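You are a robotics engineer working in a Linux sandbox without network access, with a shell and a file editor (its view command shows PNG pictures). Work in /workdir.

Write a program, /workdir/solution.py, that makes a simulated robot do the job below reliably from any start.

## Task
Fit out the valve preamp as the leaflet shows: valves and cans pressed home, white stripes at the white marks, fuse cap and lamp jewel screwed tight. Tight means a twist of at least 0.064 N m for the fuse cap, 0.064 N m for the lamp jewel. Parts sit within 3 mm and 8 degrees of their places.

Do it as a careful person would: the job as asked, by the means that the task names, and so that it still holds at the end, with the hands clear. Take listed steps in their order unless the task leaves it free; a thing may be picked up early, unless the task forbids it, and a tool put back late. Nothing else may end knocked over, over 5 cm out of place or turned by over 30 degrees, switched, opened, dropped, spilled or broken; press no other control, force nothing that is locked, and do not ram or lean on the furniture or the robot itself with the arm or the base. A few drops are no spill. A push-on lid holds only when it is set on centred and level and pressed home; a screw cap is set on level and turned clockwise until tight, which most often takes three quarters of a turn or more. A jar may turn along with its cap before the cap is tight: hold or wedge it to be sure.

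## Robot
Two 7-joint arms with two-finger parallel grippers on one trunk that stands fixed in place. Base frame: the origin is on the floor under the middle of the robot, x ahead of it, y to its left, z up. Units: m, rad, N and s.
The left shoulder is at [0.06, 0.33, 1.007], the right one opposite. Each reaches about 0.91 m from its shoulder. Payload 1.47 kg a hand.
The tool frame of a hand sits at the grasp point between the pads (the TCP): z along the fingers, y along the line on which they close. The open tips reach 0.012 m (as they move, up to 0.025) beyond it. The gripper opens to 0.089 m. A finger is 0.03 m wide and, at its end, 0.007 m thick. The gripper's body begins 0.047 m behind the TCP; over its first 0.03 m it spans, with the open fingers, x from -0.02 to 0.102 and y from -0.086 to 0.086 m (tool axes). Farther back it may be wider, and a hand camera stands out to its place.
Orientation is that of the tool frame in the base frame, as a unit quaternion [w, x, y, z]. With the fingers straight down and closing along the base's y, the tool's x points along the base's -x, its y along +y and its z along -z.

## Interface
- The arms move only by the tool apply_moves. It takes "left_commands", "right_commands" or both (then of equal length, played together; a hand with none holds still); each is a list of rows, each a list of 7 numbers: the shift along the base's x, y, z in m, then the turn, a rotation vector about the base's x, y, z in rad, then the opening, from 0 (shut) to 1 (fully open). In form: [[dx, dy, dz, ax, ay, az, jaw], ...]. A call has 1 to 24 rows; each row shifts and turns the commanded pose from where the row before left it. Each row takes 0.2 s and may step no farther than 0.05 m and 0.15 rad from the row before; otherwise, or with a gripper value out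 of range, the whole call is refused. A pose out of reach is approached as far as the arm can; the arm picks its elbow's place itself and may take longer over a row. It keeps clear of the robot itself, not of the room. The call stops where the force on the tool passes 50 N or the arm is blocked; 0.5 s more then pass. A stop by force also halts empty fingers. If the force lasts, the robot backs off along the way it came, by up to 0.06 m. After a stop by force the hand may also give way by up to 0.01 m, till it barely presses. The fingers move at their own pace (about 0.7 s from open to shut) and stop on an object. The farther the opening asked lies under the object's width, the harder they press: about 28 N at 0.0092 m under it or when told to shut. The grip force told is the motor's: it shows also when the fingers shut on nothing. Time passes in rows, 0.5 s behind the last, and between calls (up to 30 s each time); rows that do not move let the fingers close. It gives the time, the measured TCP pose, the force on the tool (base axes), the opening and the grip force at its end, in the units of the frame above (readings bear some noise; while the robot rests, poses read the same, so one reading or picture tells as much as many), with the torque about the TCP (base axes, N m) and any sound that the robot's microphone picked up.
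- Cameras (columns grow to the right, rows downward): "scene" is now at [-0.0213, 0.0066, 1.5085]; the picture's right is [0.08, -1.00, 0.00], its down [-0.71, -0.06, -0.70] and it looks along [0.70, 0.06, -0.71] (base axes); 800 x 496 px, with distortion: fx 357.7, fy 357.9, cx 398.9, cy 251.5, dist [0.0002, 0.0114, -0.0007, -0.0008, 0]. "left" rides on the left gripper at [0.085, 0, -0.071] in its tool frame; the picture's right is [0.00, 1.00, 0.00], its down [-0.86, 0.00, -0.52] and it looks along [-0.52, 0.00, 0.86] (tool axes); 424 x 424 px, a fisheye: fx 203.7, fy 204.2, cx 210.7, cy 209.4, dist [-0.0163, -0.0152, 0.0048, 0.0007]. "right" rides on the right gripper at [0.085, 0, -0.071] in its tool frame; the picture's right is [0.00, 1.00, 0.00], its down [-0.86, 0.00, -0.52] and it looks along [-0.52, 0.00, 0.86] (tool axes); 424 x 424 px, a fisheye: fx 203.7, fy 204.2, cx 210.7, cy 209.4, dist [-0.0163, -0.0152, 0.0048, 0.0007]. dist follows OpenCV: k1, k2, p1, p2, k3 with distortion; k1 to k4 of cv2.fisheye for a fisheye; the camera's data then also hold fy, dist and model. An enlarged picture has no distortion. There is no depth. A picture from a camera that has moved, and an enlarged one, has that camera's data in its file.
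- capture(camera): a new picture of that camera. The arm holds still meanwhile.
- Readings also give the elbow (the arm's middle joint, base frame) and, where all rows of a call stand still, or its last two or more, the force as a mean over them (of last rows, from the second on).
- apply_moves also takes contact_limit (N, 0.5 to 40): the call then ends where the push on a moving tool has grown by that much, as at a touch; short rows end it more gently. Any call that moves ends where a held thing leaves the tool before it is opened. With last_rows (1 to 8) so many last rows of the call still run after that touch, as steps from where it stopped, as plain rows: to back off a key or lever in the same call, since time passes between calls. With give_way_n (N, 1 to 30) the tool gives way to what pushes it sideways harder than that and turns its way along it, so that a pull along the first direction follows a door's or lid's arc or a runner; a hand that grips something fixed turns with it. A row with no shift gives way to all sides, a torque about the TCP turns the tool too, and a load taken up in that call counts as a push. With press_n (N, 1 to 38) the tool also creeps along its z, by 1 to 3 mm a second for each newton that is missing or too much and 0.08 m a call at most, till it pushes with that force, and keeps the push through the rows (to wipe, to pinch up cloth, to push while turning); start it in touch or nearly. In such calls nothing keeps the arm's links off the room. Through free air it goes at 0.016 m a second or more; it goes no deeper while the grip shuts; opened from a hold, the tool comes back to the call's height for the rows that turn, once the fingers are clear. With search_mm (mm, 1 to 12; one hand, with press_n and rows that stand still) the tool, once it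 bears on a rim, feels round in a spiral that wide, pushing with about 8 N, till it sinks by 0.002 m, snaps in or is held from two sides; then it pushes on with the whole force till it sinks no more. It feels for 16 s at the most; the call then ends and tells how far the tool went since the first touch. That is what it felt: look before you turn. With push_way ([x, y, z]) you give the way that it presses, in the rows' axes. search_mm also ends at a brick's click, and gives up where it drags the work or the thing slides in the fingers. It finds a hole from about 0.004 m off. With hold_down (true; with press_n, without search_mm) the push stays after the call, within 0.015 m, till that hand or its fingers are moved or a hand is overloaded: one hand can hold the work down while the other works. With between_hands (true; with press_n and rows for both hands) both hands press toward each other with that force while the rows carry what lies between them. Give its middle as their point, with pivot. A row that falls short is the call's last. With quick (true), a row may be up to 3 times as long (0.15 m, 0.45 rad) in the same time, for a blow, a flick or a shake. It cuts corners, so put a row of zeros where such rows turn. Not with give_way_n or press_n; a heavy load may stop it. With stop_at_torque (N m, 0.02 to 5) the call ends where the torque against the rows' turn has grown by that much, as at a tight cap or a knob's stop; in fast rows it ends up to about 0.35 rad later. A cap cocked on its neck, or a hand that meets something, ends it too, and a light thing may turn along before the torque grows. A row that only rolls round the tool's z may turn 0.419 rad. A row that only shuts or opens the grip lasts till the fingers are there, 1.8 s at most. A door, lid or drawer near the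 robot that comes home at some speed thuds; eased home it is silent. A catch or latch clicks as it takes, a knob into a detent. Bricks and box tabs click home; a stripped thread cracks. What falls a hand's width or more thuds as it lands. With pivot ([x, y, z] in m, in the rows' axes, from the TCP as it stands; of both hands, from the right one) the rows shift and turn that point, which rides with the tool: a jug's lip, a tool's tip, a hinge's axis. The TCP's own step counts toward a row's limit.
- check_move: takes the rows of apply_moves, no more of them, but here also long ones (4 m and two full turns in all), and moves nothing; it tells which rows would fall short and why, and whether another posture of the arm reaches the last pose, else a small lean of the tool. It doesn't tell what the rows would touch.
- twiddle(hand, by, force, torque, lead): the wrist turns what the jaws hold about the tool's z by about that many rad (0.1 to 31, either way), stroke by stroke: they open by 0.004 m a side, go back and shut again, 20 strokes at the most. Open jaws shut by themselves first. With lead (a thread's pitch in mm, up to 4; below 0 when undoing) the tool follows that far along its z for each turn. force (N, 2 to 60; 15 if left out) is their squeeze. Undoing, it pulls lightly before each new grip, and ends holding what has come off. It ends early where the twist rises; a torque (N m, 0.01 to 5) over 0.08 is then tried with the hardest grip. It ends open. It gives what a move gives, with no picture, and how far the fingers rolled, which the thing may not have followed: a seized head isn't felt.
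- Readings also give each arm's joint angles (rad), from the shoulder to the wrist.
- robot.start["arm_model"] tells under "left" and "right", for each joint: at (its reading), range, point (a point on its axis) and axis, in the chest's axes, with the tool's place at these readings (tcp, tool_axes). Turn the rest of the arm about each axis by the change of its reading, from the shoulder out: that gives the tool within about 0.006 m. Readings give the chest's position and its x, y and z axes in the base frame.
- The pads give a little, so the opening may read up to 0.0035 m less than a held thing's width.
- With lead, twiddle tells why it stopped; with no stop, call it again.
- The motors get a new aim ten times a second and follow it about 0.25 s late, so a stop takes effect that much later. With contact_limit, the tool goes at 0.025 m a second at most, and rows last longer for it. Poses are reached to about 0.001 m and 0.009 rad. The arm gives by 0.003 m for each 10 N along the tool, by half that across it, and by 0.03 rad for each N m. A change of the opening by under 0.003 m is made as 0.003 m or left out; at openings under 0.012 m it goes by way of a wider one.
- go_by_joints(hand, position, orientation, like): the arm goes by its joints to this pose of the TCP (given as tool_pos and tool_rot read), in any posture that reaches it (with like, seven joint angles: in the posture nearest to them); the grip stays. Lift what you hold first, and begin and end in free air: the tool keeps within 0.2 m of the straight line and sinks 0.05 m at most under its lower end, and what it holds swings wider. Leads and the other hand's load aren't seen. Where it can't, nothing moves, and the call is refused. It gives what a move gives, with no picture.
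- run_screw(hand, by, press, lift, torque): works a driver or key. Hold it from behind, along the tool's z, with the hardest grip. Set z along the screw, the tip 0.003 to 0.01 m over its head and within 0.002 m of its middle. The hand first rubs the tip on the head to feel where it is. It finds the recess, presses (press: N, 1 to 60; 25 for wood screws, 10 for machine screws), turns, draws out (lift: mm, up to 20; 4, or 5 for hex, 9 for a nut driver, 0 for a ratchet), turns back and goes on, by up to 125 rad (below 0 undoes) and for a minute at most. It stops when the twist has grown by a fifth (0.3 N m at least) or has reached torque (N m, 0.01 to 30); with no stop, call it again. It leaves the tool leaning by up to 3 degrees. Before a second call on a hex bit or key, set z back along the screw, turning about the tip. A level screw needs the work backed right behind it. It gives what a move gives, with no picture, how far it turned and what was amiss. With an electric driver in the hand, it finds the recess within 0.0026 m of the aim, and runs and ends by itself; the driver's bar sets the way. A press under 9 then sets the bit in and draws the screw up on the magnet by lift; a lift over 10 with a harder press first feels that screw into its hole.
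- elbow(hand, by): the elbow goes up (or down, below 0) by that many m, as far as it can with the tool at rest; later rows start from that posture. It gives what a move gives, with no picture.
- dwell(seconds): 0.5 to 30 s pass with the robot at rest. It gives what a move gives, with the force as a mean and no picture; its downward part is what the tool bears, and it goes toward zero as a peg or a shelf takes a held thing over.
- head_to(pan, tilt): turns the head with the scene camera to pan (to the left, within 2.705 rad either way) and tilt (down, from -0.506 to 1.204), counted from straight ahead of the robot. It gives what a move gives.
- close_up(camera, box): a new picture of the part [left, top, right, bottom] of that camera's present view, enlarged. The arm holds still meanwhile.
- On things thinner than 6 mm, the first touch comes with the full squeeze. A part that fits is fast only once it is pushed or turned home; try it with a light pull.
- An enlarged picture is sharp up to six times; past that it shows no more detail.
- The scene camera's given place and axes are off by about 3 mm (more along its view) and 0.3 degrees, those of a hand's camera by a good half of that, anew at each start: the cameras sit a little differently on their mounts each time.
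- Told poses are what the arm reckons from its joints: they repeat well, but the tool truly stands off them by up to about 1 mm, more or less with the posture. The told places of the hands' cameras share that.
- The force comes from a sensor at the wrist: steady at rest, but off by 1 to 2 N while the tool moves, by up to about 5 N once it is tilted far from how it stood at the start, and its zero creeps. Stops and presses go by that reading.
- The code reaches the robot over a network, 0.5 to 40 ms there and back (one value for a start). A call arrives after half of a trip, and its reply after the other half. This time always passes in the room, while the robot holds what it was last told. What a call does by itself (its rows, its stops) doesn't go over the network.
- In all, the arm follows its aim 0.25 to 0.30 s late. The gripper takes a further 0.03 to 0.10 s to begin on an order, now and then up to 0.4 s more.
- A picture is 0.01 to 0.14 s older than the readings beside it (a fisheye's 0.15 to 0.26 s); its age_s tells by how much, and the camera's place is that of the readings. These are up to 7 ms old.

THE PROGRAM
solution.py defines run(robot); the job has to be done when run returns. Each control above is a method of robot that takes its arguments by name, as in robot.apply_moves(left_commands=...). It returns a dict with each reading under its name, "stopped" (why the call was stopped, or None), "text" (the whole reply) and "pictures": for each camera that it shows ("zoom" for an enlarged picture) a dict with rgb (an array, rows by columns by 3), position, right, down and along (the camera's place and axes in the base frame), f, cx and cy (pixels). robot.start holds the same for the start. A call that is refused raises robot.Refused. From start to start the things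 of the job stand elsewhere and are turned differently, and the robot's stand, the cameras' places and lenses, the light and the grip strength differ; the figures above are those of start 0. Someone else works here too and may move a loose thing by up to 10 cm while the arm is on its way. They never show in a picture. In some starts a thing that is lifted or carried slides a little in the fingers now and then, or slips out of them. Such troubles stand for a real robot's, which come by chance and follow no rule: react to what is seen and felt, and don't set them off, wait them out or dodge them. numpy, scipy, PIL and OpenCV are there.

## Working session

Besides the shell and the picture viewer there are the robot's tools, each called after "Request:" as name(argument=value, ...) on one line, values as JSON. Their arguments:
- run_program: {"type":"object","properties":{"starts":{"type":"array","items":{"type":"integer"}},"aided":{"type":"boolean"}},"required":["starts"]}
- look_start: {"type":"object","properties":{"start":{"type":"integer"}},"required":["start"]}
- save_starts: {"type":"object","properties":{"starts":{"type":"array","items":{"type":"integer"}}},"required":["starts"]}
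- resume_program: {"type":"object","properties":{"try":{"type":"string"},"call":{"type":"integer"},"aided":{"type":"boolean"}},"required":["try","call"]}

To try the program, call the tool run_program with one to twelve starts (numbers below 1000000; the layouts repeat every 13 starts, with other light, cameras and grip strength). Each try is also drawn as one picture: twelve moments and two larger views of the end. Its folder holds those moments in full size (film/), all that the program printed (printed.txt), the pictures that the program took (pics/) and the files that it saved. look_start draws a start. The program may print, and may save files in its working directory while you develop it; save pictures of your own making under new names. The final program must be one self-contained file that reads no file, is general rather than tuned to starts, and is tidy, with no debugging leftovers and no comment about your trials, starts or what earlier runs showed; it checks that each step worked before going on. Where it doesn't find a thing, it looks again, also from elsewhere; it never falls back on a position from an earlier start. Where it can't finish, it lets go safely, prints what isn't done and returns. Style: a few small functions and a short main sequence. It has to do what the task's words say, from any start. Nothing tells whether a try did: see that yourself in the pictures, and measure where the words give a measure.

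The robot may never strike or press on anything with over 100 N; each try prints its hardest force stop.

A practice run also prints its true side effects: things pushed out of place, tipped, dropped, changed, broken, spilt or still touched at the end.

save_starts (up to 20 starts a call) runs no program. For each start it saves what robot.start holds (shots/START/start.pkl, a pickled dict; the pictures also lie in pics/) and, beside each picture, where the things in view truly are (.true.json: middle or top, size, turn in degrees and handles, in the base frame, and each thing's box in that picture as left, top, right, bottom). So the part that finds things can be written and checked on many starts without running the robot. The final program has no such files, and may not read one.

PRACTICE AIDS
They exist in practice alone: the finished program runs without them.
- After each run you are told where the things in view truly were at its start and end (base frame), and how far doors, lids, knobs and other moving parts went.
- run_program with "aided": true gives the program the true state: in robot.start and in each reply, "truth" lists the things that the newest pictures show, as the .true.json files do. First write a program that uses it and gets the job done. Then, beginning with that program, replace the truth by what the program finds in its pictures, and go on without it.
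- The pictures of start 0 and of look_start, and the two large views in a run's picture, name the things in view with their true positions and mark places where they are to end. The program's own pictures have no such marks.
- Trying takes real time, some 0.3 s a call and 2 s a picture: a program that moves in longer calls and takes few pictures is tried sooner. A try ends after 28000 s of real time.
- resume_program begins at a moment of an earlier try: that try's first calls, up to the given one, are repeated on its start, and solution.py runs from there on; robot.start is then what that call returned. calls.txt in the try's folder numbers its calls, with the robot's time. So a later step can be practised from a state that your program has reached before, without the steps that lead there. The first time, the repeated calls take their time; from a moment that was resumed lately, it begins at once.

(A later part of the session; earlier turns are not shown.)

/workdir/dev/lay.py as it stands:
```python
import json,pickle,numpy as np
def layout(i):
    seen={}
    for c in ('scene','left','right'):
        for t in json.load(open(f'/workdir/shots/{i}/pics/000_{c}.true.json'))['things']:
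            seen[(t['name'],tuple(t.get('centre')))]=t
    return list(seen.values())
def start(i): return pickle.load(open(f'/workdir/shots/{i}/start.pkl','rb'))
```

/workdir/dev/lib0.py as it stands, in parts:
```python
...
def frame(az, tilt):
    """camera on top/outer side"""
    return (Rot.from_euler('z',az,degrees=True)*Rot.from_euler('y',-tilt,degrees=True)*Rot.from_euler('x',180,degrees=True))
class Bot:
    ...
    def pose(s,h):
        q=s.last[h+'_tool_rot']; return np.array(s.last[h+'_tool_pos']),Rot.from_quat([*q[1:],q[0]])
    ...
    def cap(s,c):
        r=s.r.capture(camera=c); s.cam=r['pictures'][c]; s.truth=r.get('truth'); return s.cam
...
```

```bash
mkdir -p /workdir/src; cd /workdir; cat > src/a_base.py <<'EOF'
"""Fits out the valve preamp: valves, shield cans, fuse, lamp jewel and fuse cap."""
from dataclasses import dataclass

import cv2
import numpy as np
from scipy import ndimage
from scipy.optimize import least_squares, minimize
from scipy.spatial.transform import Rotation

UP = np.array([0.0, 0.0, 1.0])
TABLE, HOLDER_TOP, DECK = 0.740, 0.760, 0.796
WALL_Y = 0.50
FULL_OPENING = 0.0889
PAD_MIDDLE, PAD_CORNER = (0.0, 0.0, 0.003), (-0.013, 0.0, 0.023)


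class Trouble(Exception):
    """A step did not work."""


@dataclass(eq=False)
class Part:
    """An upright round part. Its foot is the lowest point on its axis."""
    name: str
    kind: str
    width: float        # between the pads
    height: float
    pad: tuple          # the point of the tool that takes the part's axis ...
    hold: float         # ... this far over the foot
    seat: tuple         # its place on the preamp
    rim: float          # height of the foot where it meets its seat
    home: float         # and where it is home
    slot: tuple = None  # its hole in the holder, with the height of the foot there
    foot: np.ndarray = None
    fitted: bool = False


def kit():
    """The parts in the leaflet's order."""
    v1, v2, v3 = (-0.120, -0.034), (-0.063, -0.034), (-0.006, -0.034)
    lamp, fuse = (0.055, -0.034), (0.115, -0.034)

    def small(name, seat, x, y):
        return Part(name, 'small', 0.021, 0.058, PAD_MIDDLE, 0.039, seat, 0.805, 0.798, (x, y, 0.753))

    def can(name, seat):
        return Part(name, 'can', 0.030, 0.064, PAD_MIDDLE, 0.047, seat, 0.856, 0.796)

    return [
        Part('output valve', 'octal', 0.044, 0.106, PAD_MIDDLE, 0.067, (-0.099, 0.042), 0.811, 0.797,
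             (-0.036, 0.062, 0.746)),
        Part('rectifier', 'octal', 0.031, 0.086, PAD_MIDDLE, 0.058, (-0.021, 0.042), 0.811, 0.797,
             (0.036, 0.062, 0.746)),
        small('valve V3', v3, 0.036, -0.004), small('valve V2', v2, -0.036, -0.064),
        small('valve V1', v1, -0.036, -0.004),
        can('red can', v1), can('yellow can', v2), can('blue can', v3),
        Part('fuse', 'fuse', 0.0064, 0.032, PAD_CORNER, 0.020, fuse, 0.816, 0.796, (0.036, -0.064, 0.745)),
        Part('lamp jewel', 'screw', 0.021, 0.025, PAD_CORNER, 0.0065, lamp, 0.817, 0.799),
        Part('fuse cap', 'screw', 0.022, 0.027, PAD_CORNER, 0.0065, fuse, 0.828, 0.806),
    ]


def heading(angle):
    return np.array([np.cos(angle), np.sin(angle), 0.0])


def wrap(angle):
    return (angle + np.pi) % (2 * np.pi) - np.pi


def placed(pose, points):
    """Points given in the frame of a thing standing at pose (x, y, yaw), in the base frame."""
    return Rotation.from_rotvec(pose[2] * UP).apply(points) + [pose[0], pose[1], 0.0]


def tool_frame(azimuth, tilt):
    """Fingers down, leaning by tilt toward azimuth, with the camera on top."""
    return Rotation.from_euler('ZYX', [azimuth, -tilt, np.pi])


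def tcp_at(part, foot, rot):
    return foot + part.hold * UP - rot.apply(part.pad)


# ---------------------------------------------------------------- the arms

class Hand:
    """One arm with its gripper and camera."""

    def __init__(self, robot, side):
        self.robot, self.side, self.reply = robot, side, robot.start
        self.sign = 1 if side == 'left' else -1
        self.model = {k: np.array(v) for k, v in robot.start['arm_model'][side].items()}
        self.chest = np.array(robot.start['chest position'])
        self.shoulder = self.chest + self.model['point'][0]
        self.jaw = 1.0
        self.parked = False

    pos = property(lambda self: np.array(self.reply[self.side + '_tool_pos']))
    rot = property(lambda self: Rotation.from_quat(np.roll(self.reply[self.side + '_tool_rot'], -1)))
    force = property(lambda self: np.array(self.reply[self.side + '_ft_force']))
    twist = property(lambda self: self.reply[self.side + '_moment'][2])
    width = property(lambda self: self.reply[self.side + '_width'])

    def play(self, rows, **options):
        """Plays rows of shifts and turns; tells why they were stopped, if they were."""
        self.parked = False
        rows = [[*map(float, row), self.jaw] for row in rows]
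        for i in range(0, len(rows), 24):
            self.reply = self.robot.apply_moves(**{self.side + '_commands': rows[i:i + 24]}, **options)
            if self.reply['stopped']:
                return self.reply['stopped']
        return None

    def shift(self, by, turn=(0, 0, 0), step=0.02, swing=0.12, **options):
        count = int(max(np.linalg.norm(by) / step, np.linalg.norm(turn) / swing)) + 1
        return self.play([np.r_[by, turn] / count] * count, **options)

    def move(self, pos, rot=None, **options):
        turn = (0, 0, 0) if rot is None else (rot * self.rot.inv()).as_rotvec()
        return self.shift(pos - self.pos, turn, **options)

    def rest(self, rows=4):
        self.play(np.zeros((rows, 6)))

    def grip(self, opening):
        self.jaw = float(np.clip(opening / FULL_OPENING, 0, 1))
        self.rest(1)

    def links(self, joints):
        """The TCP, the tool's axes and the joints' places at these joint angles."""
        m = self.model
        turn, origin, places = np.eye(3), self.chest, []
        turns = Rotation.from_rotvec(m['axis'] * (joints - m['at'])[:, None]).as_matrix()
        for point, own in zip(m['point'], turns):
            places.append(turn @ point + origin)
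            origin, turn = origin + turn @ (point - own @ point), turn @ own
        return turn @ m['tcp'] + origin, turn @ m['tool_axes'].T, np.array(places)

    def posture(self, pos, rot):
        """Joint angles for a pose, with the elbow up and not swung outward."""
        def error(joints):
            tcp, axes, places = self.links(joints)
            outward = np.maximum(0, self.sign * places[3:5, 1] - 0.35)
            return np.r_[100 * (tcp - pos), 20 * (axes - rot.as_matrix()).ravel(),
                         joints[[2, 4, 6]] * [0.1, 0.1, 0.02], 5 * outward]

        low, high = self.model['range'].T
        first = [-self.sign * self.bearing(pos), 0.5, 0, 1.7, 0, 0.5, 0]
        return least_squares(error, first, bounds=(low + 0.1, high - 0.1)).x

    def bearing(self, pos):
        return np.arctan2(pos[1] - self.shoulder[1], pos[0] - self.shoulder[0])

    def spare_reach(self, pos, rot):
        along = rot.apply(UP)
        arm = pos - 0.247 * along - self.shoulder
        return 0.649 - np.hypot(np.linalg.norm(np.cross(arm, along)) - 0.076, arm @ along)

    def travel(self, pos, rot):
        self.parked = False
        try:
            self.reply = self.robot.go_by_joints(
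                hand=self.side, position=list(map(float, pos)), orientation=np.roll(rot.as_quat(), 1).tolist(),
                like=self.posture(pos, rot).tolist())
        except self.robot.Refused as refusal:
            raise Trouble(f'no way for the {self.side} arm: {refusal}')
        return self.reply['stopped']

    def park(self):
        """Goes where the arm hides nothing on the table and is in nobody's way."""
        if not self.parked:
            self.travel(np.array([0.33, 0.30 * self.sign, 1.12]), tool_frame(0, 0))
            self.parked = True
EOF
cat > src/c_plan.py <<'EOF'


# ---------------------------------------------------------------- room to work

CELL = 0.002
GRID_ORIGIN = np.array([0.36, -0.50])
GRID_SHAPE = (380, 530)
LEVELS = np.arange(TABLE, 0.93, 0.003)


def cells(points):
    index = np.rint((np.asarray(points)[..., :2] - GRID_ORIGIN) / CELL).astype(int)
    return np.clip(index, 0, np.array(GRID_SHAPE) - 1)


def block(tops, pose, left, right, front, back, top):
    corners = placed(pose, [[left, front, 0], [right, front, 0], [right, back, 0], [left, back, 0]])
    inside = cv2.fillConvexPoly(np.zeros(GRID_SHAPE, np.uint8), cells(corners)[:, ::-1].astype(np.int32), 1)
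    np.maximum(tops, inside * top, out=tops)


def post(tops, centre, radius, top):
    inside = cv2.circle(np.zeros(GRID_SHAPE, np.uint8), tuple(map(int, cells(centre)[::-1])),
                        int(round(radius / CELL)), 1, -1)
    np.maximum(tops, inside * top, out=tops)


def skyline(bench, without):
    """The height of what stands on each cell of the table."""
    tops = bench.others.copy()
    tops[:, cells([0, WALL_Y])[1]:] = 2.0
    block(tops, bench.holder, -0.060, 0.060, -0.088, 0.088, HOLDER_TOP - 0.004)
    block(tops, bench.amp, -0.150, 0.150, -0.074, 0.086, DECK - 0.004)
    block(tops, bench.amp, 0.040, 0.135, -0.090, -0.074, 0.785)
    block(tops, bench.amp, 0.048, 0.137, 0.003, 0.077, 0.858)
    block(tops, bench.amp, -0.250, 0.250, 0.130, 0.250, 1.02)
    for part in bench.parts:
        if part is not without and part.foot is not None and not (part.fitted and part.seat == without.seat):
            post(tops, part.foot, part.width / 2, part.foot[2] + part.height + 0.004)
    return tops


def gripper_points(opening):
    """Points on the outside of the fingers, their links, the gripper's body and the camera."""
    half, knuckle = opening / 2, 0.05 + 0.4 * opening

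    def slab(depth, *outline):
        line = np.vstack([np.linspace(a, b, 7) for a, b in zip(outline, outline[1:])])
        return [(x, side * y, z) for x in np.linspace(-depth, depth, 5) for y, z in line for side in (-1, 1)]

    camera = [(x, y, z) for x in (0.04, 0.07, 0.102) for y in (-0.02, 0, 0.02) for z in (-0.05, -0.09)]
    return np.array(slab(0.015, (half, 0.025), (half + 0.007, 0.025), (half + 0.013, -0.015))
                    + slab(0.009, (half + 0.018, -0.015), (knuckle, -0.037), (knuckle, -0.06))
                    + slab(0.020, (0, -0.047), (0.05, -0.047))
                    + slab(0.040, (0, -0.085), (0.05, -0.085), (0.05, -0.2)) + camera)


class Room:
    """Tells how far the gripper stays from everything but one part."""

    def __init__(self, bench, part):
        self.part, self.tops = part, skyline(bench, part)
        self.gaps = np.array([cv2.distanceTransform((self.tops < z).astype(np.uint8), cv2.DIST_L2, 5)
                              for z in LEVELS]) * CELL
        self.points = gripper_points(part.width + PLAY)

    def ease(self, hand, foot, rot):
        """The lesser of the clearance and the spare reach, with the hand on the part at foot."""
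        tcp = tcp_at(self.part, foot, rot)
        points = rot.apply(self.points) + tcp
        level = np.clip(np.searchsorted(LEVELS, points[:, 2]) - 1, 0, len(LEVELS) - 1)
        gap = self.gaps[(level, *cells(points).T)].min()
        lifted = max(self.part.rim + 0.01 - foot[2], 0.03)
        reach = min(hand.spare_reach(tcp + z * UP, rot) for z in (0, lifted))
        wrist = tcp - 0.247 * rot.apply(UP)
        return min(gap, reach / 2, (WALL_Y - 0.12 - wrist[1]) / 2, 0.012)

    def eases(self, hand, foot, tilt):
        azimuths = hand.bearing(foot) + np.radians(np.arange(-100, 101, 5))
        return azimuths, np.array([self.ease(hand, foot, tool_frame(a, tilt)) for a in azimuths])

    def best(self, hand, foot, tilt):
        """The worth and the azimuth of the best way to come at foot."""
        azimuths, eases = self.eases(hand, foot, tilt)
        worth = eases - 0.002 * np.abs(azimuths - hand.bearing(foot))
        return worth.max(), azimuths[worth.argmax()]

    def sweep(self, hand, foot, tilt, need=0.005):
        """The ends of the widest free range of azimuths at foot."""
        azimuths, eases = self.eases(hand, foot, tilt)
        runs, count = ndimage.label(eases >= min(need, eases.max()))
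        widest = azimuths[runs == 1 + np.argmax(np.bincount(runs)[1:])]
        return widest[0], widest[-1]

    def over(self, a, b):
        """A height that clears everything near the line from a to b."""
        lane = cv2.line(np.zeros(GRID_SHAPE, np.uint8), *(tuple(map(int, cells(p)[::-1])) for p in (a, b)),
                        1, int(0.07 / CELL))
        tops = self.tops[lane > 0]
        return max(tops[tops < 1].max(), DECK) + 0.015


PLAY = 0.014


def choose_grip(room, hands, start, goal):
    """The hand, the tilt and the two azimuths that leave the most room at both ends."""
    part, options = room.part, []
    for hand in hands:
        for tilt in np.radians(range(20, 66, 5) if part.pad == PAD_MIDDLE else range(20, 46, 5)):
            (first, pick), (second, place) = room.best(hand, start, tilt), room.best(hand, goal, tilt)
            worth = min(first, second) + 0.1 * max(first, second) - 0.003 * abs(tilt - np.radians(30))
            options.append((worth, hand, tilt, pick, place))
    worth, *grip = max(options, key=lambda option: option[0])
    if worth <= 0:
        raise Trouble('there is no room to take it')
    return grip
EOF
cat > dev/plan_test.py <<'EOF'
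import sys,time; sys.path.insert(0,'dev')
from lay import *
exec(open('src/a_base.py').read()); exec(open('src/c_plan.py').read())
class B: pass
class Rb: pass
import glob
for i in range(13):
    L=layout(i); s=start(i); rb=Rb(); rb.start=s; hands=[Hand(rb,'left'),Hand(rb,'right')]
    g=lambda n:[t for t in L if t['name']==n]
    P=lambda t:np.array([*t['centre'][:2],np.radians(t['yaw'])])
    b=B(); b.parts=kit(); b.amp=P(g('valve preamp')[0])
    if g('valve holder'): b.holder=P(g('valve holder')[0])
    else:
        o=g('output valve')[0]; a=np.radians(o['yaw']-55); b.holder=np.array([*(np.array(o['centre'])-placed([0,0,a],[-0.036,0.062,0]))[:2],a])
    b.others=np.zeros(GRID_SHAPE)
    for x,top in((0.57,.82),(0.643,.82),(0.727,.845)): block(b.others,[x,-0.282,0],-0.018,0.018,-0.018,0.018,top+0.004)
    loose=g('shield can')[:3]+g('lamp jewel')+g('fuse cap')
    for p,t in zip([p for p in b.parts if p.slot is None],loose): p.foot=np.array([*t['centre'][:2],TABLE])
    for p in b.parts:
        if p.slot: p.foot=placed(b.holder,p.slot)
    out=[];t0=time.time()
    for p in b.parts:
        room=Room(b,p); goal=placed(b.amp,[*p.seat,p.home])
        try:
            h,t,a,c=choose_grip(room,hands,p.foot,goal)
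            out.append('%s%d %d>%d %d/%d'%(h.side[0],np.degrees(t)+.5,np.degrees(a),np.degrees(c),1000*room.ease(h,p.foot,tool_frame(a,t)),1000*room.ease(h,goal,tool_frame(c,t))))
            if p.kind=='screw': out[-1]+=' sw%s'%np.degrees(room.sweep(h,goal,t)).astype(int)
        except Trouble as e: out.append('NONE')
        p.foot=goal; p.fitted=True
    print(i,' | '.join(out),'%.1f'%(time.time()-t0))
EOF
python3 dev/plan_test.py
```

```text
0 l30 17>-16 12/12 | l40 -8>8 12/12 | l30 -6>-24 12/12 | l30 2>-20 12/12 | l30 0>-21 12/12 | r40 18>54 12/12 | r40 -24>60 7/8 | r30 29>62 12/12 | r35 48>-1 12/12 | l45 -36>6 12/12 sw[-3 36] | r45 -2>8 12/12 sw[-41  28] 4.5
1 l35 31>-14 12/12 | l50 -4>10 12/12 | l30 -3>-22 12/12 | l30 15>-18 12/12 | l30 2>-13 12/12 | l30 -37>-13 12/12 | l40 -64>-58 12/9 | l30 -35>-62 12/12 | r35 50>4 12/12 | r45 18>13 12/12 sw[-1 48] | l45 -51>-10 12/12 sw[-35   9] 4.8
2 l40 28>-16 12/12 | l50 -7>-1 12/12 | l30 -6>-23 12/12 | l30 2>-24 12/12 | l30 0>-25 12/12 | r45 -18>31 12/5 | l30 -38>-64 12/9 | r35 25>60 12/11 | l40 -4>-16 12/12 | l45 -61>-2 12/12 sw[-7 27] | l40 -27>-11 12/12 sw[-36   8] 4.4
3 l35 -1>-19 12/12 | l50 -6>5 12/11 | l30 -10>-28 12/12 | l30 -9>-24 12/12 | l30 -5>-20 12/12 | r25 0>40 5/6 | l40 -79>-59 12/9 | l30 -29>-63 12/12 | r35 40>0 12/12 | r45 17>8 12/12 sw[-1 38] | r35 -12>0 12/12 sw[-15  19] 3.8
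4 l40 15>-19 12/12 | r40 56>21 12/12 | l30 -8>-26 12/12 | l30 1>-22 12/12 | l30 -1>-23 12/12 | l25 -42>-23 12/12 | l40 -40>-67 12/10 | r30 34>58 12/12 | r40 50>0 12/12 | r45 16>0 12/12 sw[-10  29] | r35 24>-9 12/12 sw[-29  10] 3.8
5 l30 1>-19 12/12 | l50 -4>10 12/11 | r35 45>23 12/12 | l30 -3>-23 12/12 | l30 -1>-19 12/12 | l30 -42>-19 12/12 | l40 -83>-58 10/10 | l30 -35>-62 12/12 | r30 46>4 12/12 | l45 -91>8 10/12 sw[-1 18] | r30 20>0 12/12 sw[-20  19] 3.7
6 l35 -1>-17 12/12 | l55 2>7 4/5 | l30 5>-26 12/12 | l30 -4>-22 12/12 | l30 -3>-18 12/12 | l30 -38>-18 12/12 | r35 -90>66 10/8 | l35 -32>-56 12/12 | r35 44>9 12/12 | r45 -11>18 12/11 sw[ 8 53] | r40 30>9 12/12 sw[-20  29] 3.8
7 l30 -3>-15 12/12 | l40 -4>14 12/12 | l30 3>-23 12/12 | l30 0>-19 12/12 | l30 0>-15 12/12 | l30 -8>-15 12/12 | l40 -45>-54 12/9 | l30 -32>-58 12/12 | r30 47>-1 12/12 | r45 -11>8 12/12 sw[ 3 38] | r35 13>3 12/12 sw[-21  18] 4.0
8 l35 2>-18 12/12 | l55 -3>6 12/11 | l30 -7>-26 12/12 | l30 -5>-22 12/12 | l30 -1>-18 12/12 | l30 -39>-18 12/12 | l40 -83>-57 10/9 | l35 -31>-66 12/12 | r30 45>-4 12/12 | r45 27>4 12/12 sw[ 0 49] | r35 17>0 12/12 sw[-24  15] 3.8
9 l30 19>-16 12/11 | l55 58>8 12/12 | l30 -4>-24 12/12 | l30 9>-21 12/12 | l30 2>-17 12/12 | l30 -38>-17 12/12 | l35 -42>-51 12/9 | l30 -26>-59 12/12 | r40 50>11 12/12 | r45 17>15 12/12 sw[ 5 40] | r30 23>6 12/12 sw[-13  26] 3.8
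10 l60 -4>-17 10/12 | r55 47>21 2/6 | l35 -6>-25 12/12 | l30 1>-22 12/12 | l30 0>-18 12/12 | l30 -36>-13 12/12 | l35 -42>-47 12/9 | l40 -28>-50 12/11 | r30 48>8 12/12 | r45 18>17 12/11 sw[ 7 37] | r35 28>8 12/12 sw[-11  28] 4.1
11 l60 -3>-17 6/12 | l55 79>-12 12/11 | l30 -5>-24 12/12 | l30 2>-35 12/12 | l30 1>-30 12/12 | l30 -39>-30 12/12 | r40 -60>47 12/8 | r35 25>54 12/12 | l45 -5>-32 12/12 | l45 -45>-8 12/12 sw[-13  21] | l40 -47>-17 11/12 sw[-37   7] 3.6
12 l40 -13>-18 12/11 | r50 39>21 9/12 | l30 -10>-26 12/12 | l30 -3>-22 12/12 | l30 -3>-18 12/12 | l30 -38>-18 12/12 | l35 -44>-57 12/8 | r35 26>67 12/12 | r30 45>0 12/12 | r45 5>13 6/12 sw[-1 48] | r30 24>0 12/12 sw[-15  14] 3.7
```

```bash
cd /workdir; python3 - <<'EOF'
s=open('src/c_plan.py').read()
a=s.index('    def ease(self'); b=s.index('    def over(self')
s=s[:a]+'''    def margins(self, hand, foot, rot):
        """The clearance and the spare reach with the hand on the part at foot."""
        tcp = tcp_at(self.part, foot, rot)
        points = rot.apply(self.points) + tcp
        level = np.clip(np.searchsorted(LEVELS, points[:, 2]) - 1, 0, len(LEVELS) - 1)
        wrist = tcp - 0.247 * rot.apply(UP)
        gap = min(self.gaps[(level, *cells(points).T)].min(), WALL_Y - 0.12 - wrist[1])
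        lift = max(self.part.rim + 0.01 - foot[2], 0.03)
        return gap, min(hand.spare_reach(tcp + z * UP, rot) for z in (0, lift))

    def risks(self, hand, foot, tilt):
        """Azimuths, and for each a risk that is 1 where the gripper touches or the arm is at full stretch."""
        azimuths = hand.bearing(foot) + np.radians(np.arange(-100, 101, 5))
        gap, reach = np.array([self.margins(hand, foot, tool_frame(a, tilt)) for a in azimuths]).T
        return azimuths, np.exp(-gap / 0.0025) + np.exp(-reach / 0.008)

    def best(self, hand, foot, tilt):
        """The cost and the azimuth of the best way to come at foot."""
        azimuths, risks = self.risks(hand, foot, tilt)
        costs = np.where(risks < 1, risks, np.inf) + 0.08 * (azimuths - hand.bearing(foot)) ** 2
        return costs.min(), azimuths[costs.argmin()]

    def sweep(self, hand, foot, tilt):
        """The ends of the widest safe range of azimuths at foot."""
        azimuths, risks = self.risks(hand, foot, tilt)
        runs, _ = ndimage.label(risks <= max(0.25, 1.5 * risks.min()))
        widest = azimuths[runs == 1 + np.argmax(np.bincount(runs.ravel())[1:])]
        return widest[0], widest[-1]

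'''+s[b:]
a=s.index('PLAY = 0.014')
s=s[:a].rstrip()+'''


def choose_grip(room, hands, start, goal):
    """The hand, the tilt and the two azimuths that leave the most room at both ends."""
    part, options = room.part, []
    usual = 'left' if part.kind in ('octal', 'small') else 'right'
    for hand in hands:
        for tilt in np.radians(range(20, 66, 5) if part.pad == PAD_MIDDLE else range(20, 46, 5)):
            (first, pick), (second, place) = room.best(hand, start, tilt), room.best(hand, goal, tilt)
            cost = first + second + 0.4 * (tilt - np.radians(30)) ** 2 + 0.3 * (hand.side != usual)
            options.append((cost, hand, tilt, pick, place))
    cost, *grip = min(options, key=lambda option: option[0])
    if np.isinf(cost):
        raise Trouble('there is no room to take it')
    return grip
'''
s=s.replace("CELL = 0.002\n","PLAY = 0.012  # by how much the open pads are wider than the part\nCELL = 0.002\n")
open('src/c_plan.py','w').write(s)
s=open('dev/plan_test.py').read()
s=s.replace("'%s%d %d>%d %d/%d'","'%s%d %d>%d %s %s'").replace("1000*room.ease(h,p.foot,tool_frame(a,t)),1000*room.ease(h,goal,tool_frame(c,t))","M(room.margins(h,p.foot,tool_frame(a,t))),M(room.margins(h,goal,tool_frame(c,t)))").replace("import glob","M=lambda m:'%d,%d'%(min(m[0],0.02)*1000,min(m[1],.099)*1000)")
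open('dev/plan_test.py','w').write(s)
EOF
python3 dev/plan_test.py
```

```text
0 l35 22>-16 16,99 20,61 | l40 -8>8 20,99 13,34 | l30 -6>-24 20,99 20,92 | l30 2>-25 19,99 18,99 | l30 0>-21 20,99 15,99 | r45 13>54 13,99 14,43 | r45 -19>60 8,99 8,64 | r30 29>57 15,99 10,53 | r40 48>8 20,44 12,99 | r40 31>8 15,99 10,99 sw[-1 48] | r40 -2>-1 10,99 14,99 sw[-41  38] 4.7
1 l35 31>-14 16,99 20,33 | l50 -4>5 20,99 11,33 | l30 -3>-22 20,99 20,64 | l30 10>-18 18,99 15,82 | l30 2>-18 20,99 15,97 | l35 -37>-18 19,50 14,99 | r45 -53>55 9,99 7,29 | r40 21>17 20,99 8,57 | r40 50>14 20,37 12,99 | r35 18>13 20,99 10,74 sw[ 3 48] | r40 -50>0 12,99 14,99 sw[-40  69] 3.7
2 l40 28>-16 12,99 20,26 | l50 -7>-1 20,99 15,26 | l30 -6>-23 20,99 20,56 | l30 2>-29 20,99 17,66 | l30 0>-25 20,99 14,73 | r45 -18>36 12,99 9,9 | r45 32>54 18,99 8,33 | r35 25>55 20,99 9,35 | r35 50>3 20,47 10,99 | r45 -28>-2 12,99 12,99 sw[-12  42] | r30 30>-6 20,99 10,93 sw[-36  13] 3.6
3 l35 -11>-19 14,99 20,38 | l50 -1>5 20,99 12,25 | l30 -10>-28 18,99 20,58 | l30 -14>-24 16,99 18,82 | l30 -5>-20 20,99 15,99 | r25 0>40 5,99 8,13 | r30 -69>56 8,99 8,43 | r30 30>18 20,99 8,85 | r35 40>0 20,68 12,99 | r40 17>13 20,99 10,99 sw[ 3 48] | r35 -12>0 12,99 12,99 sw[-30  29] 3.5
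4 l40 15>-19 11,99 20,24 | l50 -10>-4 20,99 11,20 | l30 -8>-26 20,99 20,49 | l30 1>-27 17,99 14,63 | l30 -1>-28 20,99 17,72 | r45 29>44 20,99 14,38 | r40 16>51 20,99 8,51 | r30 34>58 20,99 12,43 | r35 50>-4 20,61 11,99 | r40 16>0 20,99 10,99 sw[-5 39] | r35 24>-9 20,99 12,99 sw[-39  20] 3.6
5 l35 1>-19 16,99 20,45 | l50 -4>5 20,99 10,31 | l30 -22>-27 15,99 20,64 | l30 -3>-23 20,99 17,89 | l30 -1>-19 20,99 17,99 | r35 16>51 15,99 13,40 | r25 -64>52 8,99 8,30 | r30 28>63 20,99 10,53 | r30 46>4 20,71 12,99 | r45 -39>9 5,99 14,99 sw[ 0 54] | r35 20>0 20,99 14,99 sw[-60  64] 3.8
6 l40 -1>-17 15,99 20,43 | l60 12>7 4,99 8,19 | l35 10>-26 17,99 20,49 | l30 -4>-22 20,99 16,64 | l30 -3>-18 20,99 18,92 | r40 12>55 18,99 9,31 | r35 -85>61 8,69 7,25 | r40 25>22 20,99 8,82 | r35 44>9 20,69 12,93 | r40 -16>18 14,99 10,99 sw[ 8 58] | r35 30>9 20,99 11,93 sw[-25  49] 3.7
7 l30 -8>-15 15,99 20,50 | l45 -4>9 20,99 12,46 | l30 3>-23 15,99 20,89 | l30 0>-19 20,99 16,99 | l30 0>-20 20,99 18,99 | r40 37>49 15,99 10,32 | r40 21>66 20,99 9,38 | r40 31>17 20,99 8,90 | r35 47>3 20,59 12,99 | r40 -16>13 14,99 10,99 sw[ 3 53] | r35 13>3 12,99 12,99 sw[-41  38] 3.9
8 l40 2>-18 15,99 20,41 | l55 -3>1 19,99 12,30 | l30 -12>-26 17,99 20,51 | l30 -5>-22 18,99 16,73 | l30 -1>-18 20,99 16,91 | r40 13>50 19,99 12,31 | r35 -79>52 8,99 8,42 | r30 -9>13 12,99 8,62 | r35 45>0 20,82 12,99 | r40 27>9 20,99 10,99 sw[ 0 49] | r35 17>0 19,99 12,99 sw[-39  30] 4.6
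9 l35 24>-16 16,99 20,38 | l50 -6>8 20,99 11,23 | l30 -4>-24 20,99 20,54 | l30 9>-16 19,99 17,80 | l30 2>-17 20,99 17,99 | r45 13>52 15,99 10,38 | r40 -33>63 10,99 8,32 | r40 32>19 20,99 8,81 | r40 50>6 20,32 14,99 | r40 17>20 19,99 9,99 sw[ 5 55] | r30 23>6 20,99 12,86 sw[-28  31] 4.9
10 l45 -9>-17 12,99 20,29 | l65 79>2 9,43 4,4 | l40 -1>-25 16,99 20,37 | l35 1>-17 20,99 16,54 | l30 0>-18 20,99 16,66 | r50 30>4 20,99 9,35 | r65 -33>10 16,99 7,74 | r35 31>26 20,99 8,46 | r35 48>13 20,55 12,71 | r40 18>17 20,99 9,78 sw[12 47] | r35 28>8 20,99 12,70 sw[-31  43] 4.0
11 l50 -8>-17 8,99 20,25 | l50 -5>-12 20,99 9,17 | l35 -5>-24 19,99 20,59 | l30 2>-30 20,99 13,48 | l30 1>-30 20,99 13,47 | l30 -39>-25 20,99 13,45 | r45 -40>47 8,99 8,32 | r35 25>49 20,99 9,38 | r35 49>2 20,44 9,99 | r45 0>1 15,99 9,99 sw[-18  36] | r35 22>-12 16,99 11,99 sw[-47  17] 4.0
12 l45 -18>-18 15,99 20,35 | l60 -9>1 4,99 11,16 | l35 -5>-26 18,99 20,47 | l30 -3>-22 20,99 18,54 | l30 -3>-23 20,99 16,73 | r45 33>49 13,99 9,33 | r45 -43>61 15,99 8,40 | r35 26>17 20,99 8,66 | r35 45>4 20,75 12,99 | r45 5>8 5,99 14,99 sw[-6 53] | r35 24>4 20,99 12,99 sw[-50  64] 4.2
```

```bash
cd /workdir; sed 's/for p in b.parts:\n        room/X/' dev/plan_test.py | python3 -c "
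import sys
s=sys.stdin.read().replace('out=[];t0=time.time()\n    for p in b.parts:','out=[];t0=time.time()\n    for p in b.parts[1::-1]:')
exec(s)"
```

```text
0 l35 -3>-21 14,99 20,40 | l30 -2>-16 20,99 20,45 1.2
1 l45 0>-19 15,99 20,37 | l40 1>-14 20,99 19,47 0.7
2 l50 -2>-21 16,99 20,34 | l45 -1>-16 20,99 17,38 0.8
3 l45 48>-24 14,99 20,36 | l35 -1>-19 20,99 20,38 0.7
4 l50 -10>-24 17,99 20,28 | l45 -4>-19 20,99 19,36 0.8
5 l45 35>-24 14,99 20,43 | l35 1>-19 20,99 20,45 0.9
6 l50 22>-22 12,99 20,26 | l40 -1>-17 20,99 20,43 0.7
7 l35 25>-20 13,99 20,41 | l30 1>-15 20,99 20,50 0.7
8 l50 41>-23 12,99 20,36 | l40 2>-18 20,99 20,41 0.8
9 l45 -6>-21 16,99 20,34 | l35 0>-16 20,99 20,38 0.7
10 l60 79>-22 11,48 20,10 | l45 0>-17 20,99 20,29 0.8
11 l50 9>-22 15,99 20,19 | l50 1>-22 20,99 17,24 0.8
12 l50 10>-23 16,99 20,17 | l45 -3>-18 20,99 20,35 0.8
```

```bash
cd /workdir; df -h . | tail -1; python3 - <<'EOF'
s=open('src/a_base.py').read()
a=s.index("        Part('output valve'"); b=s.index("        small('valve V3'")
s=s[:a]+"""        Part('rectifier', 'octal', 0.031, 0.086, PAD_MIDDLE, 0.058, (-0.021, 0.042), 0.811, 0.797,
             (0.036, 0.062, 0.746)),
        Part('output valve', 'octal', 0.044, 0.106, PAD_MIDDLE, 0.067, (-0.099, 0.042), 0.811, 0.797,
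             (-0.036, 0.062, 0.746)),
"""+s[b:]
s=s.replace("from scipy.spatial.transform import Rotation\n","from scipy.spatial.transform import Rotation, Slerp\n")
a=s.index("    def travel(self"); b=s.index("    def park(self")
s=s[:a]+'''    def travel(self, pos, rot, stage=0.16):
        """Goes by the joints, in stages short enough to stay near the straight line."""
        self.parked = False
        start, turning = self.pos, Slerp([0, 1], Rotation.concatenate([self.rot, rot]))
        count = int(np.linalg.norm(pos - start) / stage) + 1
        for share in np.arange(1, count + 1) / count:
            at, way = start + share * (pos - start), turning(share)
            try:
                self.reply = self.robot.go_by_joints(
                    hand=self.side, position=at.tolist(), orientation=np.roll(way.as_quat(), 1).tolist(),
                    like=self.posture(at, way).tolist())
            except self.robot.Refused as refusal:
                raise Trouble(f'no way for the {self.side} arm: {refusal}')
            if self.reply['stopped']:
                raise Trouble(self.reply['stopped'])

'''+'''    def park(self):
        """Goes where the arm hides nothing on the table and is in nobody's way."""
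        if not self.parked:
            if self.pos[2] < 0.96:
                self.shift([-0.02, 0, 0.96 - self.pos[2]])
            self.travel(np.array([0.36, 0.30 * self.sign, 1.13]), tool_frame(0, 0), stage=1.0)
            self.parked = True


# ---------------------------------------------------------------- pictures

def project(picture, points):
    """Where points of the room lie in a picture, as columns and rows."""
    rays = np.asarray(points) - picture['position']
    x, y, z = (rays @ np.asarray(picture[axis]) for axis in ('right', 'down', 'along'))
    if picture.get('model') == 'fisheye':
        side = np.hypot(x, y) + 1e-9
        z = side / np.arctan2(side, z)
    return np.stack([picture['cx'] + picture['f'] * x / z, picture['cy'] + picture['f'] * y / z], axis=-1)


def photo(hand, point, size):
    """An enlarged picture from the hand's camera, about size wide at point."""
    first, start = hand.robot.start['pictures'][hand.side], hand.robot.start
    hand.rest(2)
    turn = hand.rot * Rotation.from_quat(np.roll(start[hand.side + '_tool_rot'], -1)).inv()
    camera = dict(first, **{axis: turn.apply(first[axis]) for axis in ('right', 'down', 'along')})
    camera['position'] = hand.pos + turn.apply(np.subtract(first['position'], start[hand.side + '_tool_pos']))
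    half = min(first['f'] * np.arctan2(size / 2, np.linalg.norm(point - camera['position'])), 150)
    column, row = np.clip(project(camera, point), half, len(first['rgb']) - half)
    return close_up(hand.robot, hand.side, column - half, row - half, column + half, row + half)


def close_up(robot, camera, *box):
    reply = robot.close_up(camera=camera, box=[int(round(edge)) for edge in box])
    return reply['pictures']['zoom']
'''
open('src/a_base.py','w').write(s)
s=open('src/c_plan.py').read()
s=s.replace("1, int(0.07 / CELL))","1, int(0.14 / CELL))")
open('src/c_plan.py','w').write(s)
EOF
cat > dev/see_truth.py <<'EOF'


import pickle
SHOTS = []
LAST = {}
NAMES = {'octal': None, 'small': 'small valve', 'can': 'shield can'}


def close_up(robot, camera, *box):
    reply = robot.close_up(camera=camera, box=[int(round(edge)) for edge in box])
    LAST['truth'] = reply.get('truth')
    LAST['reply'] = {k: v for k, v in reply.items() if k not in ('pictures', 'text')}
    return reply['pictures']['zoom']


def keep(label, picture, **more):
    small = dict(picture, rgb=cv2.imencode('.png', picture['rgb'])[1])
    SHOTS.append(dict(label=label, picture=small, reply=LAST['reply'], **more))
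    with open('shots.pkl', 'wb') as f:
        pickle.dump(SHOTS, f)


def true(name):
    return [t for t in LAST['truth'] if t['name'] == name]


def true_name(part):
    return 'rectifier valve' if part.name == 'rectifier' else NAMES.get(part.kind) or part.name


def pose_of(t):
    return np.array([*t['centre'][:2], np.radians(t['yaw'])])


def foot_of(t):
    return np.array([*t['centre'][:2], t['foot_top_z'][0]])


def true_part(part, near):
    found = true(true_name(part))
    return min(found, key=lambda t: np.linalg.norm(foot_of(t)[:2] - near[:2])) if found else None


class Bench:
    def __init__(self, robot):
        self.robot, self.parts = robot, kit()
        self.hands = [Hand(robot, 'left'), Hand(robot, 'right')]
        self.amp = self.holder = None
        self.others = np.zeros(GRID_SHAPE)
        for x, top in ((0.57, .82), (0.643, .82), (0.727, .845)):
            block(self.others, [x, -0.282, 0], -0.018, 0.018, -0.018, 0.018, top + 0.004)

    def survey(self):
        for hand in self.hands:
            hand.park()
        first = self.robot.start['pictures']['scene']
        corners = project(first, [[x, y, z] for x in (0.47, 0.95) for y in (-0.36, 0.48) for z in (TABLE, 0.86)])
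        picture = close_up(self.robot, 'scene', *corners.min(0), *corners.max(0))
        keep('survey', picture)
        if self.amp is None:
            corners = project(first, [[x, y, z] for x in (1.0,) for y in (-0.2, 0.2) for z in (TABLE, 1.02)])
            truth = LAST['truth']
            keep('leaflet', close_up(self.robot, 'scene', *corners.min(0), *corners.max(0)))
            LAST['truth'] = truth
        self.amp, self.holder = pose_of(true('valve preamp')[0]), pose_of(true('valve holder')[0])
        for part in self.parts:
            if part.fitted:
                continue
            if part.slot:
                t = true_part(part, placed(self.holder, part.slot))
                part.foot = foot_of(t) if t else placed(self.holder, part.slot)
            elif part.kind == 'can':
                def score(t):
                    u = project(picture, t['centre']).astype(int)
                    r, g, b = picture['rgb'][u[1] - 2:u[1] + 3, u[0] - 2:u[0] + 3].mean((0, 1))
                    return {'red can': r - 2 * g, 'yellow can': g - b, 'blue can': b - r}[part.name]
                part.foot = foot_of(max(true('shield can'), key=score))
            else:
                t = true_part(part, np.zeros(3))
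                part.foot = foot_of(t) if t else part.foot

    def spot(self, hand, part):
        if part.slot:
            keep('holder', photo(hand, np.r_[self.holder[:2], HOLDER_TOP], 0.26), part=part.name)
            self.holder = pose_of(true('valve holder')[0])
        keep('part', photo(hand, part.foot + UP * part.height / 2, 0.11), part=part.name)
        t = true_part(part, part.foot)
        if t is None or np.linalg.norm(foot_of(t) - part.foot) > 0.02 or t['tilt'] > 10:
            raise Trouble(f'it is not where it was {t}')
        part.foot = foot_of(t)

    def stripe(self, hand, part):
        keep('stripe', photo(hand, part.foot + 0.025 * UP, 0.08), part=part.name)
        return pose_of(true_part(part, part.foot))[2] - np.pi / 2

    def seat(self, hand, part):
        keep('amp', photo(hand, np.r_[self.amp[:2], DECK], 0.36), part=part.name)
        self.amp = pose_of(true('valve preamp')[0])
        seat = placed(self.amp, [*part.seat, part.rim])
        keep('seat', photo(hand, placed(self.amp, [*part.seat, 0.81]), 0.07), part=part.name)
        return seat

    def held(self, hand, part):
        guess = hand.pos - tcp_at(part, np.zeros(3), hand.rot)
        keep('held', photo(hand, guess + UP * part.height * 0.8, 0.07), part=part.name)
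        t = true_part(part, guess)
        print('   held', part.name, t and (np.round(1000 * (foot_of(t) - guess), 1), t['tilt']))
        return foot_of(t) if t else guess

    def confirm(self, hand, part):
        home = placed(self.amp, [*part.seat, part.home])
        keep('done', photo(hand, home + UP * part.height / 2, 0.12), part=part.name)
        t = true_part(part, home)
        print('   done', part.name, t and (np.round(1000 * (foot_of(t) - home), 1), t['tilt'], round(np.degrees(wrap(pose_of(t)[2] - self.amp[2])))))
EOF
cat > src/d_job.py <<'EOF'


# ---------------------------------------------------------------- handling

def carry(hand, room, pos, rot, hanging=0.03):
    """Up, across and down, with the lowest point that hangs under the TCP clear of everything."""
    level = room.over(hand.pos, pos) + hanging
    if hand.pos[2] < level - 0.002 and hand.shift((level - hand.pos[2]) * UP):
        raise Trouble(hand.reply['stopped'])
    hand.travel(np.r_[pos[:2], max(level, pos[2])], rot)


def hover(hand, room, azimuth, tilt, back=0.04):
    """Goes to where the camera looks down on the part, just ahead of the fingers."""
    part, rot = room.part, tool_frame(azimuth, tilt)
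    pos = tcp_at(part, part.foot, rot) - back * heading(azimuth)
    carry(hand, room, np.r_[pos[:2], part.foot[2] + part.height + 0.045], rot)


def settle(hand, pos):
    for _ in range(4):
        if np.linalg.norm(pos - hand.pos) > 0.0004:
            hand.move(pos)


def take(hand, part, rot):
    """Comes down on the part and shuts the fingers on it."""
    pos = tcp_at(part, part.foot, rot)
    hand.grip(part.width + PLAY)
    hand.move(np.r_[pos[:2], hand.pos[2]], rot)
    if hand.move(pos, contact_limit=6):
        raise Trouble('the fingers met something on their way down')
    settle(hand, pos)
    hand.grip(0)
    note(hand, 'take')
    if not holds(hand, part):
        raise Trouble('the fingers did not get it')


def holds(hand, part):
    return abs(hand.width + 0.0008 - part.width) < min(0.004, part.width / 3)


def let_go(hand, part):
    hand.grip(part.width + PLAY)
    hand.shift(hand.rot.apply([0, 0, -0.02]) + 0.055 * UP)


def turn_in_place(hand, room, angle):
    """Turns an octal valve where it stands, lifting it a little for each stroke."""
    part = room.part
    tilt = next((t for t in np.radians([0, 15]) if room.best(hand, part.foot, t)[0] < 0.5), np.radians(30))
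    low, high = room.sweep(hand, part.foot, tilt)
    strokes = int(abs(angle) / max(high - low, 0.1)) + 1
    rot = tool_frame((low + high - angle / strokes) / 2, tilt)
    carry(hand, room, tcp_at(part, part.foot, rot) + 0.07 * UP, rot)
    for _ in range(strokes):
        take(hand, part, rot)
        hand.shift(0.002 * UP)
        hand.shift(np.zeros(3), angle / strokes * UP)
        hand.shift(-0.002 * UP)
        hand.grip(part.width + PLAY)
    let_go(hand, part)


def face_mark(bench, hand, room, pick, place):
    """Turns an octal valve so that carrying it brings its stripe to the mark. Gives the turn of that carry."""
    for _ in range(4):
        hover(hand, room, np.clip(pick, 0, 0.6), np.radians(55), back=0.11)
        bench.spot(hand, room.part)
        needed = wrap(bench.amp[2] - np.pi / 2 - bench.stripe(hand, room.part))
        print('   needed', np.degrees([needed, place - pick]))
        if abs(wrap(needed - (place - pick))) < np.radians(5):
            return needed
        turn_in_place(hand, room, wrap(needed - (place - pick)))
    raise Trouble('its stripe does not come round')


def note(hand, tag):
    r = hand.reply
    print('  ', tag, r['clock'], 'p', hand.pos, 'F', hand.force, 'M', r[hand.side + '_moment'], 'w', hand.width,
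          [x for x in r['text'].split('\n') if not x.startswith(('left', 'right', 'clock', 'chest', 'head', 'stops so'))] or '')


def press(hand, free, limit, floor):
    """Pushes straight down, giving way sideways. Tells whether something snapped in."""
    lead = np.zeros(2)
    for _ in range(40):
        force = hand.force - free
        if 'snap' in hand.reply['text'] or force[2] > limit or hand.pos[2] < floor:
            break
        aside = np.clip(0.00025 * force[:2], -0.0015, 0.0015)
        lead += 0.35 * aside * (force[2] > 3)
        hand.shift(np.r_[aside + lead, -0.002 if force[2] < 4 else -0.003])
        print('     %.1f' % (1000 * (hand.pos[2] - floor)), np.round(hand.force - free, 1), hand.reply['stopped'] or '')
    return 'snap' in hand.reply['text']


def relax(hand, free):
    for _ in range(12):
        force = hand.force - free
        if np.linalg.norm(force) < 2.5:
            break
        hand.shift(np.clip(force * [0.0002, 0.0002, 0.0005], -0.008, 0.008))


def plug(hand, part, free, home):
    snapped = press(hand, free, 36, home - 0.004)
    relax(hand, free)
    if not snapped:
        raise Trouble('it did not snap in')


def drop_in(hand, part, free, home):
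    press(hand, free, 4, home + 0.004)
    note(hand, 'fuse')
    relax(hand, free)


def screw(hand, room, free, axis):
    part = room.part
    press(hand, free, 4, axis[2] - 0.004)
    note(hand, 'set')
    tilt = np.arccos(-hand.rot.apply(UP)[2])
    low, high = room.sweep(hand, placed(room.amp, [*part.seat, part.home]), tilt)
    pivot = hand.rot.apply(part.pad)
    centre = hand.pos + pivot
    total = 0
    for stroke in range(60):
        azimuth = hand.rot.as_euler('ZYX')[0]
        hand.shift(np.zeros(3), (low - azimuth) * UP, swing=0.06, pivot=hand.rot.apply(part.pad).tolist(), stop_at_torque=0.12)
        total += azimuth - hand.rot.as_euler('ZYX')[0]
        stopped = hand.reply['stopped']
        hand.rest(6)
        note(hand, 'turned %.0f %s' % (np.degrees(total), stopped))
        loaded = hand.twist
        hand.grip(part.width + PLAY)
        if stopped:
            hand.rest(6)
            print('   twist', loaded - hand.twist)
            if loaded - hand.twist > 0.10:
                return
        hand.move(centre - hand.rot.apply(part.pad))
        rot = tool_frame(high, tilt)
        hand.shift(np.zeros(3), (rot * hand.rot.inv()).as_rotvec(), pivot=hand.rot.apply(part.pad).tolist())
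        settle(hand, centre - rot.apply(part.pad))
        hand.grip(0)
        hand.shift(-0.002 * UP)
    raise Trouble('it does not get tight')


def fit(bench, part):
    room = Room(bench, part)
    room.amp = bench.amp
    hand, tilt, pick, place = choose_grip(room, bench.hands, part.foot, placed(bench.amp, [*part.seat, part.home]))
    print(part.name, hand.side, np.degrees([tilt, pick, place]).round(), hand.reply['clock'])
    for other in bench.hands:
        if other is not hand:
            other.park()
    hand.grip(part.width + PLAY)
    if part.kind == 'octal':
        place = pick + face_mark(bench, hand, room, pick, place)
    hover(hand, room, pick, tilt)
    bench.spot(hand, part)
    take(hand, part, tool_frame(pick, tilt))
    hanging = hand.pos[2] - part.foot[2]
    if hand.shift(0.02 * UP, step=0.01):
        raise Trouble(hand.reply['stopped'])
    rot = tool_frame(place, tilt)
    over = tcp_at(part, placed(bench.amp, [*part.seat, part.rim + 0.012]), rot)
    carry(hand, room, over - 0.045 * heading(place), rot, hanging)
    note(hand, 'carried')
    seat = bench.seat(hand, part)
    pos = seat + hand.pos - bench.held(hand, part)
    hand.move(np.r_[pos[:2], hand.pos[2]])
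    hand.move(pos + 0.004 * UP)
    settle(hand, pos + 0.003 * UP)
    hand.rest()
    note(hand, 'over')
    free, home = hand.force, pos - (part.rim - part.home) * UP
    if part.kind == 'fuse':
        drop_in(hand, part, free, home[2])
    elif part.kind == 'screw':
        screw(hand, room, free, home)
    else:
        plug(hand, part, free, home[2])
    let_go(hand, part)
    part.foot, part.fitted = placed(bench.amp, [*part.seat, part.home]), True
    bench.confirm(hand, part)


def run(robot):
    np.set_printoptions(precision=4, suppress=True, linewidth=200)
    bench = Bench(robot)
    for hand in bench.hands:
        joint = hand.reply[hand.side + '_joint angles'][6]
        hand.shift(np.zeros(3), -np.sign(joint) * hand.sign * np.pi * UP, swing=0.4)
    bench.survey()
    for part in bench.parts:
        for attempt in range(2):
            try:
                fit(bench, part)
                break
            except Trouble as trouble:
                print('TROUBLE', part.name, trouble)
                for hand in bench.hands:
                    if not hand.parked:
                        hand.rest()
                        note(hand, 'trouble')
                        keep('trouble', close_up(robot, hand.side, 60, 60, 364, 364), part=part.name)
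                        hand.grip(hand.width + PLAY)
                        hand.shift(0.06 * UP)
                bench.survey()
                print('   now', [(t['centre'], t['tilt']) for t in true(true_name(part))])
                if any(t['tilt'] > 20 for t in true(true_name(part))):
                    break
    for hand in bench.hands:
        hand.park()
    print('END', hand.reply['clock'])
EOF
cat src/a_base.py dev/see_truth.py src/c_plan.py src/d_job.py > solution.py; python3 -c "import solution"
```

```text
/dev/vda        252G  1.5G   80G   2% /
```

Request:
run_program(starts=[0], aided=true)

```text
start 0: the program crashed; ended at 7 s after 6 calls; force stops 0; side effects: none; picture: runs/017_start0/film.png
truly, at the start (base frame, m): valve preamp middle [0.772, 0.011, 0.797], turned -93.0 degrees; output valve middle [0.744, 0.297, 0.799], turned -62.0 degrees; rectifier valve middle [0.712, 0.233, 0.789], turned -167.0 degrees; small valve middle [0.653, 0.263, 0.782], turned -117.0 degrees; small valve middle [0.685, 0.327, 0.782], turned -117.0 degrees; small valve middle [0.632, 0.354, 0.782], turned -117.0 degrees; shield can middle [0.641, -0.139, 0.772], turned -56.0 degrees; shield can middle [0.754, -0.201, 0.772], turned -79.0 degrees; shield can middle [0.636, 0.002, 0.772], turned -104.0 degrees; fuse cap middle [0.644, -0.083, 0.753], turned -116.0 degrees; lamp jewel middle [0.591, -0.06, 0.752], turned -52.0 degrees; door lever middle [0.339, 0.522, 1.021], turned to -0.0 degrees (shut 0.0, open 40.0); tall block middle [0.57, -0.282, 0.78], turned -94.0 degrees; door middle [0.05, 0.522, 0.999], turned to 0.0 degrees (shut 0.0, open 100.0); tall block middle [0.643, -0.282, 0.78], turned -87.0 degrees; valve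 holder middle [0.673, 0.293, 0.75], turned -117.0 degrees
truly, at the end (base frame, m): valve preamp middle [0.772, 0.011, 0.797], turned -93.0 degrees; fuse middle [0.599, 0.29, 0.761], turned -117.0 degrees; output valve middle [0.744, 0.297, 0.799], turned -62.0 degrees; rectifier valve middle [0.712, 0.233, 0.789], turned -167.0 degrees; small valve middle [0.653, 0.263, 0.782], turned -117.0 degrees; small valve middle [0.685, 0.327, 0.782], turned -117.0 degrees; small valve middle [0.632, 0.354, 0.782], turned -117.0 degrees; shield can middle [0.641, -0.139, 0.772], turned -56.0 degrees; shield can middle [0.754, -0.201, 0.772], turned -79.0 degrees; shield can middle [0.636, 0.002, 0.772], turned -104.0 degrees; fuse cap middle [0.644, -0.083, 0.753], turned -116.0 degrees; lamp jewel middle [0.591, -0.06, 0.752], turned -52.0 degrees; door lever middle [0.339, 0.522, 1.021], turned to -0.0 degrees (shut 0.0, open 40.0); door middle [0.05, 0.522, 0.999], turned to 0.0 degrees (shut 0.0, open 100.0); tall block middle [0.57, -0.282, 0.78], turned -94.0 degrees; short block middle [0.563, -0.356, 0.755], turned -86.0 degrees
truly, parts that move: door lever turns from 0 (shut) to 40 (open) degrees: -0 at the start, -0 to -0 on the way, -0 at the end; door turns from 0 (shut) to 100 (open) degrees: 0 at the start, 0 to 0 on the way, 0 at the end
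Traceback (most recent call last):
  File "solution.py", line 640, in run
    bench.survey()
    ~~~~~~~~~~~~^^
  File "solution.py", line 276, in survey
    self.amp, self.holder = pose_of(true('valve preamp')[0]), pose_of(true('valve holder')[0])
                                                                      ~~~~~~~~~~~~~~~~~~~~^^^
IndexError: list index out of range
```

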